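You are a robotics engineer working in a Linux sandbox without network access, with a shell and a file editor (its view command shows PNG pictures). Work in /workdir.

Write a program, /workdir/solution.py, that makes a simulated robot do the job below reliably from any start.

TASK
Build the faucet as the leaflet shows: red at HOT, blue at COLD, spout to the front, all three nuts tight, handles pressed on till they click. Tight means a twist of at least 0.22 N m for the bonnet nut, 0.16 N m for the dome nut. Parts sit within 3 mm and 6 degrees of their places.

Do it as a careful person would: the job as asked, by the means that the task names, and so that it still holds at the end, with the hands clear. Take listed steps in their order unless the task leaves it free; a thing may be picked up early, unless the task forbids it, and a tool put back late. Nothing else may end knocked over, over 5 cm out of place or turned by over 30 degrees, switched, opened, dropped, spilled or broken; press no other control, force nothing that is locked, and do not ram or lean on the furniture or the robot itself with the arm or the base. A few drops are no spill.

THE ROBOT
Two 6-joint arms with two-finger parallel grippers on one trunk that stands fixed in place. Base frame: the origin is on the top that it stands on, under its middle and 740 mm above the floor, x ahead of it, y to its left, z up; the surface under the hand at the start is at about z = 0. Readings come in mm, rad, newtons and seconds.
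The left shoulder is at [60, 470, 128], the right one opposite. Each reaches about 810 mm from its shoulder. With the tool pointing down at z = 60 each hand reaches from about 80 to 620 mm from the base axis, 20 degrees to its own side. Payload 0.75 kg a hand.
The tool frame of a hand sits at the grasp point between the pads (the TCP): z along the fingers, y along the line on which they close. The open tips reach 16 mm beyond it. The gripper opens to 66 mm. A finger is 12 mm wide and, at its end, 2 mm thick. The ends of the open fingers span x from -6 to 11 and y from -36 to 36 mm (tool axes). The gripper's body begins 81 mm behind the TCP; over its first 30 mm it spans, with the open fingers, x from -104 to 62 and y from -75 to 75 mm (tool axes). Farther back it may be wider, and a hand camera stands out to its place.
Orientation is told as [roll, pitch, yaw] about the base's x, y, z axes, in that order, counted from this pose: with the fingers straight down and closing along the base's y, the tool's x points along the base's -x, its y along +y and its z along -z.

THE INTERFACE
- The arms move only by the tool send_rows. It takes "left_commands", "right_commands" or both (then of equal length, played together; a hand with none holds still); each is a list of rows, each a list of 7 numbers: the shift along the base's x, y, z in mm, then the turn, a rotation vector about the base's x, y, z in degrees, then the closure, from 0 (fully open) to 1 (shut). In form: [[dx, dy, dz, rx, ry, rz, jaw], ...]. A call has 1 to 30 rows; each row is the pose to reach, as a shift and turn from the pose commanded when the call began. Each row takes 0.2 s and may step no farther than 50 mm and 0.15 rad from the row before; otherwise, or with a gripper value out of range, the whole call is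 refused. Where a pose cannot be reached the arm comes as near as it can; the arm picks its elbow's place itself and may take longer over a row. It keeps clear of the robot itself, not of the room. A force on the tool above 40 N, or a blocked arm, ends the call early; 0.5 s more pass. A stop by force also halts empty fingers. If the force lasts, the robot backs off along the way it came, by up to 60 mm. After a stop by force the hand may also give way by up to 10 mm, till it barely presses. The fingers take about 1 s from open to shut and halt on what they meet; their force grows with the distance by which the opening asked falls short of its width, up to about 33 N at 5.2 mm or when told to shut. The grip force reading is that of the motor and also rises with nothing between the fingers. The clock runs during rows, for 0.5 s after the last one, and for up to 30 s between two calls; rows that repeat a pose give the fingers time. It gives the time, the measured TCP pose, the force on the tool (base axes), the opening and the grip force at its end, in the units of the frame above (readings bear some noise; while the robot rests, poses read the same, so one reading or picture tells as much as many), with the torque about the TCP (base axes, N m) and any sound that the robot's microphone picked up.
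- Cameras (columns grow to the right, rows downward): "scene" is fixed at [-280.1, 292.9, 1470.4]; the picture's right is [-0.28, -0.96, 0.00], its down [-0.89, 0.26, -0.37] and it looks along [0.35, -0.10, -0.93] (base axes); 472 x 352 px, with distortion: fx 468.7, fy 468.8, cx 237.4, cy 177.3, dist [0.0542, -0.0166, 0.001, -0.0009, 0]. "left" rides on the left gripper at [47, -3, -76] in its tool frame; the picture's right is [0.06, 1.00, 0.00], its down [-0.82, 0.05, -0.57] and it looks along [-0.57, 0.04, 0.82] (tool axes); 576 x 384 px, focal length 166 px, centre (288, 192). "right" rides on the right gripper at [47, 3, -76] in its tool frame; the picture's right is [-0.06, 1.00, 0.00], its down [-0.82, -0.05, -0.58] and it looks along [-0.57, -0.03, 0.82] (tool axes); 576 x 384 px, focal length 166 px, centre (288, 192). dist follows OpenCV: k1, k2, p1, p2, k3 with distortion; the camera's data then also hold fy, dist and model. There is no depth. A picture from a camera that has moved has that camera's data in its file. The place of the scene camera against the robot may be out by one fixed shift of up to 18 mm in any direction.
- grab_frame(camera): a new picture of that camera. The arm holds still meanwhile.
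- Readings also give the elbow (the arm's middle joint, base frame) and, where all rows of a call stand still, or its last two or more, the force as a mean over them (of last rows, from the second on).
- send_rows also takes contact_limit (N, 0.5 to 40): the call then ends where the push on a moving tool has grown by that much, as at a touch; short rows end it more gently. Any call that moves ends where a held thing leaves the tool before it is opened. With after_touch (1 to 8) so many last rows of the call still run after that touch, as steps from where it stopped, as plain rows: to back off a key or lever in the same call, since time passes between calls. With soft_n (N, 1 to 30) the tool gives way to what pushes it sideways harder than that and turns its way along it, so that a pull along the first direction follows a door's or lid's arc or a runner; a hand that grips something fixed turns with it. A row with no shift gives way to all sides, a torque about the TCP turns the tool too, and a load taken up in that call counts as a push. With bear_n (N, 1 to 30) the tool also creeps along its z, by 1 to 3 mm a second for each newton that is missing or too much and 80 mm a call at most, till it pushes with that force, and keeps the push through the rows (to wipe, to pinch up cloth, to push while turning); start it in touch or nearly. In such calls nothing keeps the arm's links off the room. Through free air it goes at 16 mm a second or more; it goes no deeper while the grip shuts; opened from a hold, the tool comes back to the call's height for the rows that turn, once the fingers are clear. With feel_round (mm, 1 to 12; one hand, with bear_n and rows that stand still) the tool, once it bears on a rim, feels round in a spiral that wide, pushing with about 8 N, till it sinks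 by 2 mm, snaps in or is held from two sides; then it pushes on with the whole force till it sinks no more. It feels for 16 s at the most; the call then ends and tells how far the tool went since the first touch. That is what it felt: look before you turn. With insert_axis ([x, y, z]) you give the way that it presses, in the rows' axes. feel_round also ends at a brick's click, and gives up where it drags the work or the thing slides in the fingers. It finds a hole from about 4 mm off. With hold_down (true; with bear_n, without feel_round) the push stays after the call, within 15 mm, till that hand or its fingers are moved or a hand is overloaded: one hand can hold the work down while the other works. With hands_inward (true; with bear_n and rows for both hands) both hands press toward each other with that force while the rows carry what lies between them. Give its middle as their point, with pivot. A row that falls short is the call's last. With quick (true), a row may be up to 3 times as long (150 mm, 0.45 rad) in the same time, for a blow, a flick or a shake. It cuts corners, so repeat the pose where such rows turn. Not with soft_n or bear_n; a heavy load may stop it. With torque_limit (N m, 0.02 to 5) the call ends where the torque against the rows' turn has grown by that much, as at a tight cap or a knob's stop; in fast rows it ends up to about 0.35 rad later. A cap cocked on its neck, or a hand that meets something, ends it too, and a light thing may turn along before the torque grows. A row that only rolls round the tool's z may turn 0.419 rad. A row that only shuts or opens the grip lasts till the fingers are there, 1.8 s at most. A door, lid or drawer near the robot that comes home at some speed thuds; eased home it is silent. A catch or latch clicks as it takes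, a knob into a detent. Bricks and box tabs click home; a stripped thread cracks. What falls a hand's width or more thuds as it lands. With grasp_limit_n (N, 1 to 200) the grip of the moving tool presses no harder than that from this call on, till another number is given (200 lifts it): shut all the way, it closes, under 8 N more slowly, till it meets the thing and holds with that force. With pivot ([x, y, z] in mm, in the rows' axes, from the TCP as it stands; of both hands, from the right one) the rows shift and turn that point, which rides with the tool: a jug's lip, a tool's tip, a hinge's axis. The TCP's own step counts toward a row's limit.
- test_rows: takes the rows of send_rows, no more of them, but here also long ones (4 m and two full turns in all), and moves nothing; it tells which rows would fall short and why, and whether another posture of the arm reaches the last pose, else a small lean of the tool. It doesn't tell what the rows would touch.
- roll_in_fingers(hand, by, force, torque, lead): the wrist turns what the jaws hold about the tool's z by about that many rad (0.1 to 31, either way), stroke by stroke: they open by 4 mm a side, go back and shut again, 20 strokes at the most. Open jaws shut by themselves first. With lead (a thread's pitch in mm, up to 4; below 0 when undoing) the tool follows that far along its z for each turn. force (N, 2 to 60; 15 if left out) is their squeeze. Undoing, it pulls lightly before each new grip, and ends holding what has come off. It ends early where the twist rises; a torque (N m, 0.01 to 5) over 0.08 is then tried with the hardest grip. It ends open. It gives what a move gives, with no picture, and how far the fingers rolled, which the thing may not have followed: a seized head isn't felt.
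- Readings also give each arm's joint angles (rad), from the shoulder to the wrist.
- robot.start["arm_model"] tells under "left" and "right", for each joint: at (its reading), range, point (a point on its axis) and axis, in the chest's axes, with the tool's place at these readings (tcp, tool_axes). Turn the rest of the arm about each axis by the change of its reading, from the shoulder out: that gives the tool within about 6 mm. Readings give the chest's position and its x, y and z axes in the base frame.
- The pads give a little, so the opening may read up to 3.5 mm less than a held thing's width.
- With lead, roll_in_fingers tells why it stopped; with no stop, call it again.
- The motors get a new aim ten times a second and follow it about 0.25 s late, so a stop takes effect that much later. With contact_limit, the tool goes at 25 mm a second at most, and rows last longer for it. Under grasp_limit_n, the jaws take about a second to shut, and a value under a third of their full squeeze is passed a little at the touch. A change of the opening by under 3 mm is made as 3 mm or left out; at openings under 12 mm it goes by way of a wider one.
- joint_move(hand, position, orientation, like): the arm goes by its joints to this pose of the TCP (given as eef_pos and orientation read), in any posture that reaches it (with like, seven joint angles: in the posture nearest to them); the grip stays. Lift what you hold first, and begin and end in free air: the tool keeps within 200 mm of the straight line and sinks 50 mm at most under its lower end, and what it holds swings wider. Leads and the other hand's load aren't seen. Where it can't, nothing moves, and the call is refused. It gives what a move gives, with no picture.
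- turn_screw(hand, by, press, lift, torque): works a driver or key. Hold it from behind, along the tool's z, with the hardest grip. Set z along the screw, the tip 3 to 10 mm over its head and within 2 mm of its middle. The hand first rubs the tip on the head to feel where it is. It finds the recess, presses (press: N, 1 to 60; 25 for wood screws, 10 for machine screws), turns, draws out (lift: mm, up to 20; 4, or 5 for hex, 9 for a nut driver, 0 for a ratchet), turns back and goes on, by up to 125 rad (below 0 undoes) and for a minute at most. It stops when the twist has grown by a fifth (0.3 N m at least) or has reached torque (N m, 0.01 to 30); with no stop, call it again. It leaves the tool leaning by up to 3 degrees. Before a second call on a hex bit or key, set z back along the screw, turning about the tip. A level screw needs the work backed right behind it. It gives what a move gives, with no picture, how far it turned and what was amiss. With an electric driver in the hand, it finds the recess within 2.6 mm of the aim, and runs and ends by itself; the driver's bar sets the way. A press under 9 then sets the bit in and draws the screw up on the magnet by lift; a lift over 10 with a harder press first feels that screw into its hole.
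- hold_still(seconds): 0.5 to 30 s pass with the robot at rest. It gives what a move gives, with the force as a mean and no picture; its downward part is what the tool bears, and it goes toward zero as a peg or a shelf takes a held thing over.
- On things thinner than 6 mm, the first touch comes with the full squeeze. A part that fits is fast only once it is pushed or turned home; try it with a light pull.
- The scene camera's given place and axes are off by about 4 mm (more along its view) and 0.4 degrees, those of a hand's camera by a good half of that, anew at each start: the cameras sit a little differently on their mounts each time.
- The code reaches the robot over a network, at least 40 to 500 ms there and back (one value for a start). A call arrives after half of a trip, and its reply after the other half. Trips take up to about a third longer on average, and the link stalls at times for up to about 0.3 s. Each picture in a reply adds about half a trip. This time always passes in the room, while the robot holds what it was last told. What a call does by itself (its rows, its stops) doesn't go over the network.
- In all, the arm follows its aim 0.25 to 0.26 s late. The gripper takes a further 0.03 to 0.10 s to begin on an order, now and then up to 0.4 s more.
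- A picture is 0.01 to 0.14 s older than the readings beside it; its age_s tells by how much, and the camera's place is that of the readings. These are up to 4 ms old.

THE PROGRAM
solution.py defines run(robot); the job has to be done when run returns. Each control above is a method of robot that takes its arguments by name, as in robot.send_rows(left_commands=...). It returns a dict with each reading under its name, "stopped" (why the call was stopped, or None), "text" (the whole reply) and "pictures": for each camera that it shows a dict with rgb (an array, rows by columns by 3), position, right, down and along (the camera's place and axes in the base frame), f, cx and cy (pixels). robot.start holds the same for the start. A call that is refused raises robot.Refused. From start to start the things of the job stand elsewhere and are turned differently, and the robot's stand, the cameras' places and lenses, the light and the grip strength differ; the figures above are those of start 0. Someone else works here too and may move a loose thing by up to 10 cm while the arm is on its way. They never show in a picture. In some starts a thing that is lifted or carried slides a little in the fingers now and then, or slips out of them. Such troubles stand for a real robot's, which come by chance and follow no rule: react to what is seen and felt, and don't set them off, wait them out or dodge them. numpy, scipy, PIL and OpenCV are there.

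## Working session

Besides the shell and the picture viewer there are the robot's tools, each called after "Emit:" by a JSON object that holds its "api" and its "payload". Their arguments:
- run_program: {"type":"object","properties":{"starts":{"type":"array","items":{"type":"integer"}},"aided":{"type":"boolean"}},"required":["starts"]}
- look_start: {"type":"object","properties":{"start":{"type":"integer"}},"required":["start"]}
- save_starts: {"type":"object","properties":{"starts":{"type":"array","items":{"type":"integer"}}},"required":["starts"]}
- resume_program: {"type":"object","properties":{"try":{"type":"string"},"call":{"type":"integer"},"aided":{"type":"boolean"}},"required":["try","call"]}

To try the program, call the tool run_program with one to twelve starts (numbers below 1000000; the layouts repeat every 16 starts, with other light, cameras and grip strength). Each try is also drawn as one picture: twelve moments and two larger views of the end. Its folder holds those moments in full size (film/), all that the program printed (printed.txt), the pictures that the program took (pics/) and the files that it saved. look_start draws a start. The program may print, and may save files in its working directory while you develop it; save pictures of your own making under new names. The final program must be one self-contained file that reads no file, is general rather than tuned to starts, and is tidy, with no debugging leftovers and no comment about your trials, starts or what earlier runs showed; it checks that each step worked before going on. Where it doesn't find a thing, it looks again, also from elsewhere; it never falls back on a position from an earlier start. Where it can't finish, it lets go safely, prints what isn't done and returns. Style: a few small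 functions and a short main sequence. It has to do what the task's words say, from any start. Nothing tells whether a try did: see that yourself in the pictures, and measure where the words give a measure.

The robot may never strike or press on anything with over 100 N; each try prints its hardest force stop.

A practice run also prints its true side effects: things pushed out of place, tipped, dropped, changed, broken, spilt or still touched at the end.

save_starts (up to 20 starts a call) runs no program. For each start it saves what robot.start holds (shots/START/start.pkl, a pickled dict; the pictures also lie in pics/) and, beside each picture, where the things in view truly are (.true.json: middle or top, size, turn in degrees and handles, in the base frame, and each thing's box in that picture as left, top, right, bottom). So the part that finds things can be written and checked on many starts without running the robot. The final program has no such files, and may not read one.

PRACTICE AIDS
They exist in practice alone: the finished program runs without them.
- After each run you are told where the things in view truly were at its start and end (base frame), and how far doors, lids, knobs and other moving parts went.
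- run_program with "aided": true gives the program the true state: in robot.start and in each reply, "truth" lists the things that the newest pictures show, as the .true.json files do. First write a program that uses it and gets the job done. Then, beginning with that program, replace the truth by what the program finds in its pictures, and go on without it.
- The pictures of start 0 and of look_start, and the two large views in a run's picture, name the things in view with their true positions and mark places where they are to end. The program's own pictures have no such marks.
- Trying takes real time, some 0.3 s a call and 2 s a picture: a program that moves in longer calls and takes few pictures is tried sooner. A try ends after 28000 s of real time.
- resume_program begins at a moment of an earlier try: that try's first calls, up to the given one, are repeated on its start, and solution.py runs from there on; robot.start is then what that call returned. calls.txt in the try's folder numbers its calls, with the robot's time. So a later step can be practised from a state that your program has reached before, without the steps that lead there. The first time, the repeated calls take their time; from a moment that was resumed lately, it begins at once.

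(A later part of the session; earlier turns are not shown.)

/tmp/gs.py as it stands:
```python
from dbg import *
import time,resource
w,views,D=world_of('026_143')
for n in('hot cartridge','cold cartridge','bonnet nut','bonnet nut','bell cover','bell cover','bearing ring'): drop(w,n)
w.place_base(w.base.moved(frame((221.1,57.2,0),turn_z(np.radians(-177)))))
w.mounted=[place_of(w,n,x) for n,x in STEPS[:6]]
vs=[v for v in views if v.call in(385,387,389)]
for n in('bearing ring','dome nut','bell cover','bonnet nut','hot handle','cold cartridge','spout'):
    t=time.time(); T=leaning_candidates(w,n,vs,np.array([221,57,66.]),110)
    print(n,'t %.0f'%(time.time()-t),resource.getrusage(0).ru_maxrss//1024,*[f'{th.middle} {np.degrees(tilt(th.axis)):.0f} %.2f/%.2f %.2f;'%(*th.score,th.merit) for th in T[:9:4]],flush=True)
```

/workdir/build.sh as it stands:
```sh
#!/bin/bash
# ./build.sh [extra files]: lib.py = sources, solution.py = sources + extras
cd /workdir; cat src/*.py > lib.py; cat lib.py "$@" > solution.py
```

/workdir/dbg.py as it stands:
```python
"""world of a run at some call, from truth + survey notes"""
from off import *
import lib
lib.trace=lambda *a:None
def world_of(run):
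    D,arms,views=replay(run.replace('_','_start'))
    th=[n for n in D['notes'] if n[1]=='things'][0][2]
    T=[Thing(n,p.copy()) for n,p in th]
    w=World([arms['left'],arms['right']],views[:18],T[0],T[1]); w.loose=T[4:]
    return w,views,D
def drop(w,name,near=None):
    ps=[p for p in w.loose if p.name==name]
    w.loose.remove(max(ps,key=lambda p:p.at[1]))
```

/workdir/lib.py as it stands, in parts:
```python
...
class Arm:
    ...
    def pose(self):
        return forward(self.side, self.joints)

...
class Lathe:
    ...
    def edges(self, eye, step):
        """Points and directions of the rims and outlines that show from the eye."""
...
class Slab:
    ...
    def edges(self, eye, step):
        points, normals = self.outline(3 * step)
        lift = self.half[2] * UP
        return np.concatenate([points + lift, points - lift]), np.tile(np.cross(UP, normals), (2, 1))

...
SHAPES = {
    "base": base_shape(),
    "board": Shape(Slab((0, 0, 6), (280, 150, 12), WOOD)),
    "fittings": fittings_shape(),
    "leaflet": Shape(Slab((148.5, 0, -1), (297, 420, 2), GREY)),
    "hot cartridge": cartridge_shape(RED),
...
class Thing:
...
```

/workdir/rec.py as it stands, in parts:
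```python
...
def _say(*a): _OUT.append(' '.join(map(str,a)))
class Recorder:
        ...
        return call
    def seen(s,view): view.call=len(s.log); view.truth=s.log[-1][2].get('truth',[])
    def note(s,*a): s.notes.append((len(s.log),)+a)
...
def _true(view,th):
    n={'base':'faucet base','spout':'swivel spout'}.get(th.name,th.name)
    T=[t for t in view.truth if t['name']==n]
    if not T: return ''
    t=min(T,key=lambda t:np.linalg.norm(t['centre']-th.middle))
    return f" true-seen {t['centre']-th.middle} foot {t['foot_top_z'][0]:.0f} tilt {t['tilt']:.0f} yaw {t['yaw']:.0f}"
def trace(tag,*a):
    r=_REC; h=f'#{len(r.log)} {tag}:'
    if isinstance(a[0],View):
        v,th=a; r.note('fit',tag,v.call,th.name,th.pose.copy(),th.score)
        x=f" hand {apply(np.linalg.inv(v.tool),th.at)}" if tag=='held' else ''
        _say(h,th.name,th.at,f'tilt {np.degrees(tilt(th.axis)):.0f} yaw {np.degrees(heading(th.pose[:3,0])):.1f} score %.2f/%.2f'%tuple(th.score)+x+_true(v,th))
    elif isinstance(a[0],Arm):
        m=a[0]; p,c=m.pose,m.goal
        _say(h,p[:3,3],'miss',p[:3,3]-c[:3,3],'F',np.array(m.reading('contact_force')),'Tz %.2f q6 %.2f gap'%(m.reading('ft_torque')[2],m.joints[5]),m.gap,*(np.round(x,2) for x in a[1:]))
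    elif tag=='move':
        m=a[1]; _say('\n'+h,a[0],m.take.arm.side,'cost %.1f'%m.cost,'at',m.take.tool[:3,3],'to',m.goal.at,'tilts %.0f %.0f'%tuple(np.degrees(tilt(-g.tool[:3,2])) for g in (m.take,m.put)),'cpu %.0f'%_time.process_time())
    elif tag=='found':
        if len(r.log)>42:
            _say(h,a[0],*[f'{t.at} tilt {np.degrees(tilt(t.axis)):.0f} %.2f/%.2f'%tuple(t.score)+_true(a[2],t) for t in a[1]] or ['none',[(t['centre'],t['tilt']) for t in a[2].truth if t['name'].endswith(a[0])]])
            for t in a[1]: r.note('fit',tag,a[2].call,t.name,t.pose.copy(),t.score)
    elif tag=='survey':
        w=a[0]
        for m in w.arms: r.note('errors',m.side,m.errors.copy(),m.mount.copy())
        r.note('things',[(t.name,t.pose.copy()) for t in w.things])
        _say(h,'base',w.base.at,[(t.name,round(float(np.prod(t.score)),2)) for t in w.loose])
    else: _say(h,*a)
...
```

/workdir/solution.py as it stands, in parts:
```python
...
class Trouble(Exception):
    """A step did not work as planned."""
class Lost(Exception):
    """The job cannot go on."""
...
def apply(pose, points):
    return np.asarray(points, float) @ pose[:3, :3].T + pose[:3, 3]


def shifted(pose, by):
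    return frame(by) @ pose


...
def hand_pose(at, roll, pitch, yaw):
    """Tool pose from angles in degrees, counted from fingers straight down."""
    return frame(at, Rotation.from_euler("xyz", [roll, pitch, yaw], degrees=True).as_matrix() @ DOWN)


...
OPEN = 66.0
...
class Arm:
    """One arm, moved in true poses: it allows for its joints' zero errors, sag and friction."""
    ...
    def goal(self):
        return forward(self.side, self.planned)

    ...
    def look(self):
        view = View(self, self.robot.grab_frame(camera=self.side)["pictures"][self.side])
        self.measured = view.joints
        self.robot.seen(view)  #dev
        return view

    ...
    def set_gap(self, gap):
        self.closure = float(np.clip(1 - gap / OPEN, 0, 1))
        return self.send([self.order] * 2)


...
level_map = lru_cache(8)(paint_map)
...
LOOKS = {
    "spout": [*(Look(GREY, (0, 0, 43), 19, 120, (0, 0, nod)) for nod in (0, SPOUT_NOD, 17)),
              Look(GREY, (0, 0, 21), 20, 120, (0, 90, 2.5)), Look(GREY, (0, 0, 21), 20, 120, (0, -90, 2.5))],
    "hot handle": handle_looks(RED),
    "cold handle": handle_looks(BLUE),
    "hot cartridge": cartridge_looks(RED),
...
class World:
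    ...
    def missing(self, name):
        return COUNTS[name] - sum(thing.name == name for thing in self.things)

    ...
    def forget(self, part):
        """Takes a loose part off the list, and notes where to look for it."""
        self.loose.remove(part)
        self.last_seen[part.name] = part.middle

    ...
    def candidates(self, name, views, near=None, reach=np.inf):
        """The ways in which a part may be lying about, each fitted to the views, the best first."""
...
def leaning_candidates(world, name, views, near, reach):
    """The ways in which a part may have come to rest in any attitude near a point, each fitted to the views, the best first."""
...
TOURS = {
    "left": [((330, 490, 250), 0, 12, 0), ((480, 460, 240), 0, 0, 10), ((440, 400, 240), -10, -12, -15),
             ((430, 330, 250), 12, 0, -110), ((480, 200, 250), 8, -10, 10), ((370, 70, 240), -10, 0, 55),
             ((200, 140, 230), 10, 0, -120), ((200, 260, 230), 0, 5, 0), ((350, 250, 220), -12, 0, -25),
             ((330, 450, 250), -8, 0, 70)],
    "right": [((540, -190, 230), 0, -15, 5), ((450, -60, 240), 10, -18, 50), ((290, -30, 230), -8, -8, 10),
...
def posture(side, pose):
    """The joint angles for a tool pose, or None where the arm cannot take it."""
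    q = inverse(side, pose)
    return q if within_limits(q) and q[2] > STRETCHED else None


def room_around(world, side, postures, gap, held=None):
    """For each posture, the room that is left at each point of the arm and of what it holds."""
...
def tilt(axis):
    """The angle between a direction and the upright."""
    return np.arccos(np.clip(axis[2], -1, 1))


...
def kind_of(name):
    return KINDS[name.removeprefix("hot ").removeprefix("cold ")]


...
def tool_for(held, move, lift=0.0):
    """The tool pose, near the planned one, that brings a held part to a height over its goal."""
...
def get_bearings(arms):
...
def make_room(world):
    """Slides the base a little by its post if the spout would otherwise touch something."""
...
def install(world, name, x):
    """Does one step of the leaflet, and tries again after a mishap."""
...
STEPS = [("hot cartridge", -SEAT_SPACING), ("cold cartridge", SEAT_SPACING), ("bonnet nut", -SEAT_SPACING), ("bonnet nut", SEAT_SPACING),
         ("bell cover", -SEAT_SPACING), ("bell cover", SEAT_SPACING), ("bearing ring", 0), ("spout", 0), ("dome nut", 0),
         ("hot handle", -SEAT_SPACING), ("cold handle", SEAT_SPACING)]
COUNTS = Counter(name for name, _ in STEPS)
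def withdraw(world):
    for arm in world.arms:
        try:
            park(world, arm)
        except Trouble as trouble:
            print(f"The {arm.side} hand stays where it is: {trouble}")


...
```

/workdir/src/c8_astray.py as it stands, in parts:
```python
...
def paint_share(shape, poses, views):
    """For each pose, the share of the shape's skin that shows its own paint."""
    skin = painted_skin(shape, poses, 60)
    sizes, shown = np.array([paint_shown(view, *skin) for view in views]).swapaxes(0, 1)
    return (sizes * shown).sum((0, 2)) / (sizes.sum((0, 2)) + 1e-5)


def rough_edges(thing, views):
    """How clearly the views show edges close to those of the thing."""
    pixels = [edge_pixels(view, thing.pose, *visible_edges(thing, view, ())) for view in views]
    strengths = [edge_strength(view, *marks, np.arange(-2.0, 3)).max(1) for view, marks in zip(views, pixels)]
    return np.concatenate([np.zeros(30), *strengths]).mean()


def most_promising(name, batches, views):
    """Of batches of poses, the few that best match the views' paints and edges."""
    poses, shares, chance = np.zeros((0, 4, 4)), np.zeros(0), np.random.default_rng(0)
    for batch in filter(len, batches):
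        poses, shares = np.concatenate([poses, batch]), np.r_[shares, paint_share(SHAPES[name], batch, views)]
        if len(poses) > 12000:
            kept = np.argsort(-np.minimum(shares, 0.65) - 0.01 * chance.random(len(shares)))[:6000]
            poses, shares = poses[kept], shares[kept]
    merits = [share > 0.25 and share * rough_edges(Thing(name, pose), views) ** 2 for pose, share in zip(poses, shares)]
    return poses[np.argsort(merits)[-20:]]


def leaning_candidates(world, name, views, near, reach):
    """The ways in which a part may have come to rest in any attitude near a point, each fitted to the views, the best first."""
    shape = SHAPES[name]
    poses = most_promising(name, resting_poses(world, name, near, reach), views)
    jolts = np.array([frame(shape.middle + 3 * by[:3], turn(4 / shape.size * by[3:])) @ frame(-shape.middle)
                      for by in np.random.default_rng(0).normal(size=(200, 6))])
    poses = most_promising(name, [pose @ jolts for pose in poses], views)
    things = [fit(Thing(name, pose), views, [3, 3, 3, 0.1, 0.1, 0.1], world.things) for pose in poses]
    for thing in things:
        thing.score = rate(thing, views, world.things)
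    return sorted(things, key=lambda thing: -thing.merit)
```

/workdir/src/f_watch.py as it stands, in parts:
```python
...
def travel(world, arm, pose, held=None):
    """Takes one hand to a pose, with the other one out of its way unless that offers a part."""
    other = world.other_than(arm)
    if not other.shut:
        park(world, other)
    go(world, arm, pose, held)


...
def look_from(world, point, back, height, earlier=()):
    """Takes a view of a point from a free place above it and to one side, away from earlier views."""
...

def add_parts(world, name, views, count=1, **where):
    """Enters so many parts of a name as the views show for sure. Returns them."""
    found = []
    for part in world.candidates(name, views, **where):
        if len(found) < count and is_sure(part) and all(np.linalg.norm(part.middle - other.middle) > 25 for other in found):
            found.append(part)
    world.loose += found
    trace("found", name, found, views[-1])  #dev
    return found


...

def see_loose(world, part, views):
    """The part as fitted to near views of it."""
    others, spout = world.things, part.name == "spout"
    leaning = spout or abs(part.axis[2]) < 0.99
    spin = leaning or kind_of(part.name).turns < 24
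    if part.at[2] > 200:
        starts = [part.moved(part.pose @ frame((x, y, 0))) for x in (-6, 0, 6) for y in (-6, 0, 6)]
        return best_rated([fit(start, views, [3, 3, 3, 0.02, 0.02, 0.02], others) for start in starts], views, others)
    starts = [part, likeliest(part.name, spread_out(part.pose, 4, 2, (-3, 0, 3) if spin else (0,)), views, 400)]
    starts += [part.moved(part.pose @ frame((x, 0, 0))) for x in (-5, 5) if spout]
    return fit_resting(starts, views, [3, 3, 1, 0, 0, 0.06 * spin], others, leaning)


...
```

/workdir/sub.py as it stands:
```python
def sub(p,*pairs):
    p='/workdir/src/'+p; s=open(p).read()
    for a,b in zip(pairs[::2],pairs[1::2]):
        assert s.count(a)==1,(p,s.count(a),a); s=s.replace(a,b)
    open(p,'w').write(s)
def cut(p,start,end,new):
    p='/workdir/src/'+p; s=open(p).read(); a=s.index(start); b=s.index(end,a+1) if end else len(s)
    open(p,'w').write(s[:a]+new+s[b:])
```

```bash
cd /workdir && python3 - <<'E'
from sub import *
cut('c8_astray.py','def most_promising','def leaning_candidates','''def most_promising(name, batches, views):
    """Of batches of poses, the few that best match the views' paints and edges."""
    poses, ranks, chance = np.zeros((0, 4, 4)), np.zeros(0), np.random.default_rng(0)
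    for batch in filter(len, batches):
        rank = np.minimum(paint_share(SHAPES[name], batch, views), 0.65) + 0.01 * chance.random(len(batch))
        poses, ranks = np.concatenate([poses, batch[rank > 0.25]]), np.r_[ranks, rank[rank > 0.25]]
        if len(poses) > 8000:
            poses, ranks = poses[np.argsort(ranks)[-6000:]], np.sort(ranks)[-6000:]
    merits = [paint_share(SHAPES[name], pose[None], views)[0] * rough_edges(Thing(name, pose), views) ** 2 for pose in poses]
    return poses[np.argsort(merits)[-20:]]


''')
E
./build.sh && sed -i 's/^vs=/print(resource.getrusage(0).ru_maxrss\/\/1024)\nvs=/' /tmp/gs.py && timeout 550 ./py /tmp/gs.py
```

```text
339
bearing ring t 34 357 [250.2  97.3  54.9] 35 0.90/0.94 0.77; [250.3  97.2  55.1] 35 0.90/0.93 0.76; [250.3  97.3  55. ] 35 0.90/0.93 0.76;
dome nut t 47 366 [247.8  84.6  74.2] 121 0.56/0.83 0.26; [248.3  83.8  75.3] 123 0.54/0.84 0.25; [257.2  86.2  74.5] 118 0.54/0.78 0.23;
bell cover t 66 366 [268.8  53.7  82.8] 104 0.55/0.98 0.29; [265.1  60.6  83.8] 112 0.51/1.00 0.26; [186.6  47.8  83.2] 98 0.52/0.95 0.25;
bonnet nut t 24 366 [224.2  54.8 102.3] 20 0.52/0.29 0.08; [221.3  54.9  99.2] 15 0.50/0.27 0.07; [223.2  57.5 102.7] 18 0.43/0.33 0.06;
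hot handle t 105 366 [123.1  45.2 125.5] 43 0.45/0.26 0.05; [308.2  53.9  95.2] 33 0.36/0.27 0.04; [305.1  56.   98.2] 24 0.36/0.26 0.03;
cold cartridge t 17 366 [106.4  53.4 106.8] 120 0.45/0.23 0.05; [110.7  50.8 113.2] 130 0.42/0.21 0.04; [122.   50.6 116.2] 44 0.40/0.18 0.03;
spout t 211 386 [173.4  41.2  85.3] 112 0.48/0.92 0.21; [180.3  42.7  87.1] 112 0.45/0.94 0.19; [181.2  41.7  88.3] 106 0.42/0.93 0.16;
```

```bash
cd /workdir && python3 - <<'E'
from sub import *
cut('f_watch.py','def add_parts','def see_loose','''def add_parts(world, candidates, count=1):
    """Enters so many of the candidates as are sure and not the same. Returns them."""
    found = []
    for part in filter(is_sure, candidates):
        if len(found) < count and all(np.linalg.norm(part.middle - other.middle) > 25 for other in found):
            found.append(part)
    world.loose += found
    trace("found", candidates, found)  #dev
    return found


def look_round(world, name, point, reach, leaning=False):
    """Looks from several sides for a part near a point, if asked also for one that leans on something. Returns whether it is there."""
    views = []
    with suppress(Trouble):
        for _ in range(3):
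            views.append(look_from(world, point * [1, 1, 0], 20, 170, views))
            if len(views) > 1 and add_parts(world, world.candidates(name, views, point, reach)):
                return True
    return leaning and len(views) > 1 and bool(add_parts(world, leaning_candidates(world, name, views, point, reach)))


def take_stock(world, views):
    """Finds all loose parts anew in views of the whole table."""
    for part in list(world.loose):
        world.forget(part)
    for name in filter(world.missing, LOOKS):
        add_parts(world, world.candidates(name, views), world.missing(name))
    level_map.cache_clear()


def search(world, name):
    """Looks for a part: round where it was last known, then all over the table, then closely there and at what resembles it."""
    places = [(world.last_seen[name], 110)] if name in world.last_seen else []
    if any(look_round(world, name, point, 170) for point, _ in places):
        return
    views = []
    for arm in world.arms:
        arm.closure = 0.0
        for stop in TOURS[arm.side]:
            travel(world, arm, hand_pose(*stop))
            views.append(arm.look())
    take_stock(world, views)
    if world.missing(name):
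        places += [(guess.middle, 50) for guess in world.candidates(name, views)[:4]]
        if not any(look_round(world, name, point, reach, leaning=True) for point, reach in places):
            raise Lost(f"the {name} is nowhere to be seen")


''')
s=open('rec.py').read()
a=s.index("    elif tag=='found':"); b=s.index("    elif tag=='survey':")
s=s[:a]+'''    elif tag=='found':
        if len(r.log)>42:
            v=r.last; n=a[0][0].name if a[0] else '?'
            _say(h,n,*[f'{t.at} tilt {np.degrees(tilt(t.axis)):.0f} %.2f/%.2f'%tuple(t.score)+_true(v,t) for t in a[1]] or ['none',[(t.middle,round(t.merit,2)) for t in a[0][:1]],[(t['centre'],t['tilt']) for t in v.truth if t['name'].endswith(n)]],'cpu %.0f'%_time.process_time())
            for t in a[1]: r.note('fit',tag,v.call,t.name,t.pose.copy(),t.score)
'''+s[b:]
s=s.replace("def seen(s,view): view.call","def seen(s,view): s.last=view; view.call").replace("if isinstance(a[0],View):","if tag=='found' and 0: pass\n    elif isinstance(a[0],View):")
open('rec.py','w').write(s)
open('drop.py','w').write('''

_put_on=put_on; _rng=None; _dropped=set(); P=0.45
def put_on(world,move,held):
    key=(held.name,round(float(apply(np.linalg.inv(world.base.pose),move.goal.at)[0])/50))
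    if key not in _dropped and _rng.random()<P:
        _dropped.add(key); arm=move.put.arm; kind=kind_of(held.name)
        for k in range(200):
            pose=shifted(tool_for(held,move,kind.clear+16-kind.home),np.r_[_rng.uniform(-60,60,2),0])
            q=posture(arm.side,pose)
            if q is not None and room_around(world,arm.side,[q],66,held).min()>8: break
        travel(world,arm,pose,held); arm.set_gap(min(arm.gap+14,OPEN)); arm.set_gap(0)
        _say('DROP',held.name,apply(np.linalg.inv(world.base.pose),apply(pose,held.at)))
        raise Trouble('dropped')
    _dropped.add(key)
    _put_on(world,move,held)
def _run(robot):
    global _rng
    _rng=np.random.default_rng(int(abs(robot.start['left_eef_pos'][0]*10)))
    world=get_bearings([Arm(robot,'left'),Arm(robot,'right')])
    for name,x in STEPS:
        try:
            if name=='bearing ring': make_room(world)
            install(world,name,x)
        except (Lost,Trouble) as t:
            print('FAILED',name,t); _say('FAILED',name,t)
            if 'cartridge' in name or 'bonnet' in name: break
            COUNTS[name]-=1
    withdraw(world)
''')
E
grep -n "add_parts\|candidates(" src/*.py; ./build.sh rec.py drop.py && python3 -m pyflakes solution.py 2>/dev/null | head; cat mock.py | head -60
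```

```text
src/c7_world.py:131:    def candidates(self, name, views, near=None, reach=np.inf):
src/c8_astray.py:48:def leaning_candidates(world, name, views, near, reach):
src/f_watch.py:38:def add_parts(world, candidates, count=1):
src/f_watch.py:55:            if len(views) > 1 and add_parts(world, world.candidates(name, views, point, reach)):
src/f_watch.py:57:    return leaning and len(views) > 1 and bool(add_parts(world, leaning_candidates(world, name, views, point, reach)))
src/f_watch.py:65:        add_parts(world, world.candidates(name, views), world.missing(name))
src/f_watch.py:82:        places += [(guess.middle, 50) for guess in world.candidates(name, views)[:4]]
"""ideal robot without vision: smoke test of the motion code"""
import sys,pickle,numpy as np,time,solution as S
from solution import *
from tools import load
class Mock:
    class Refused(Exception): pass
    def __init__(s,n):
        s.start=load(n); s.r={k:v for k,v in s.start.items() if k!='pictures'}; s.t=0; s.calls=0; s.pics=0; s.name=None; s.turn=0
        s.cmd={a:hand_pose(s.r[a+'_eef_pos'],0,0,0) for a in('left','right')}; s.minroom=(99,)
    def send_rows(s,left_commands=None,right_commands=None,torque_limit=None):
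        a='left' if left_commands else 'right'; rows=left_commands or right_commands; assert 1<=len(rows)<=30
        p0=prev=s.cmd[a]; stop=None
        for r in rows:
            p=frame(p0[:3,3]+r[:3],turn(np.radians(r[3:6]))@p0[:3,:3])
            assert np.linalg.norm((p-prev)[:3,3])<=50 and angle_between(p,prev)<=.15 and 0<=r[6]<=1
            q=inverse(a,p); assert np.all(q>JOINT_LOW-.11) and np.all(q<JOINT_HIGH+.11),q
            if torque_limit: s.turn+=angle_between(p,prev)
            prev=p
            if torque_limit and s.turn>19: stop='torque'; break
        s.cmd[a]=p; m=forward(a,inverse(a,p)+droop(inverse(a,p)))
        s.r[a+'_eef_pos']=m[:3,3]; s.r[a+'_orientation']=Rotation.from_matrix(m[:3,:3]@DOWN).as_euler('xyz')
        s.r[a+'_finger_gap']=66*(1-r[6]) if r[6]<1 or not s.name else kind_of(s.name).width-2
        if r[6]<1 and s.turn>19: s.turn=0
        s.r[a+'_ft_torque']=[0,0,.4*(s.turn>19)]
        s.t+=len(rows)*.2+.7; s.calls+=1
        return dict(s.r,stopped=stop,text="",heard="snap")
    def grab_frame(s,camera):
        m=hand_pose(s.r[camera+'_eef_pos'],*np.degrees(s.r[camera+'_orientation']))@s.mount[camera]; s.pics+=1
        return dict(pictures={camera:dict(s.start['pictures'][camera],position=m[:3,3],right=m[:3,0],down=m[:3,1],along=m[:3,2])})
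def good(t): t=t.moved(t.pose.copy()); t.score=(1,1); return t
def survey_(arms,rise):
    W=pickle.load(open(f'/workdir/cal/world{n}.pkl','rb')); W.arms=arms; W.base_astray=False; M.mount={a.side:a.mount for a in arms}
    for a in arms: a.swing(inverse(a.side,PARKED[a.side])); a.wall=W.fixed[0]
    return W
def inspect_(w,p):
    look_from(w,p.at+15*UP,50,75); t=good(p); c=seen[id(p)]=seen.get(id(p),0)+1
    if c==1: t.pose[2,3]+=5*(kind_of(p.name).torque>0 or p.name=='spout')
    if c==3 and p.name=='spout': t.pose=t.pose@frame(axes=turn_z(.2))
    return t
def sl(w,p,v): M.name=p.name; return good(p)
S.survey=survey_; S.see_loose=sl; S.see_held=lambda w,v,h:None; S.watch_base=lambda *a:0; S.inspect=inspect_
S.trace=lambda tag,*a:print(tag,end=' ') if tag=='drag' else None
for n in map(int,sys.argv[1:]):
    M=Mock(n); seen={}; t0=time.time(); S.run(M); print(n,'sim %.0f calls %d pics %d cpu %.0f'%(M.t,M.calls,M.pics,time.time()-t0),flush=True)
```

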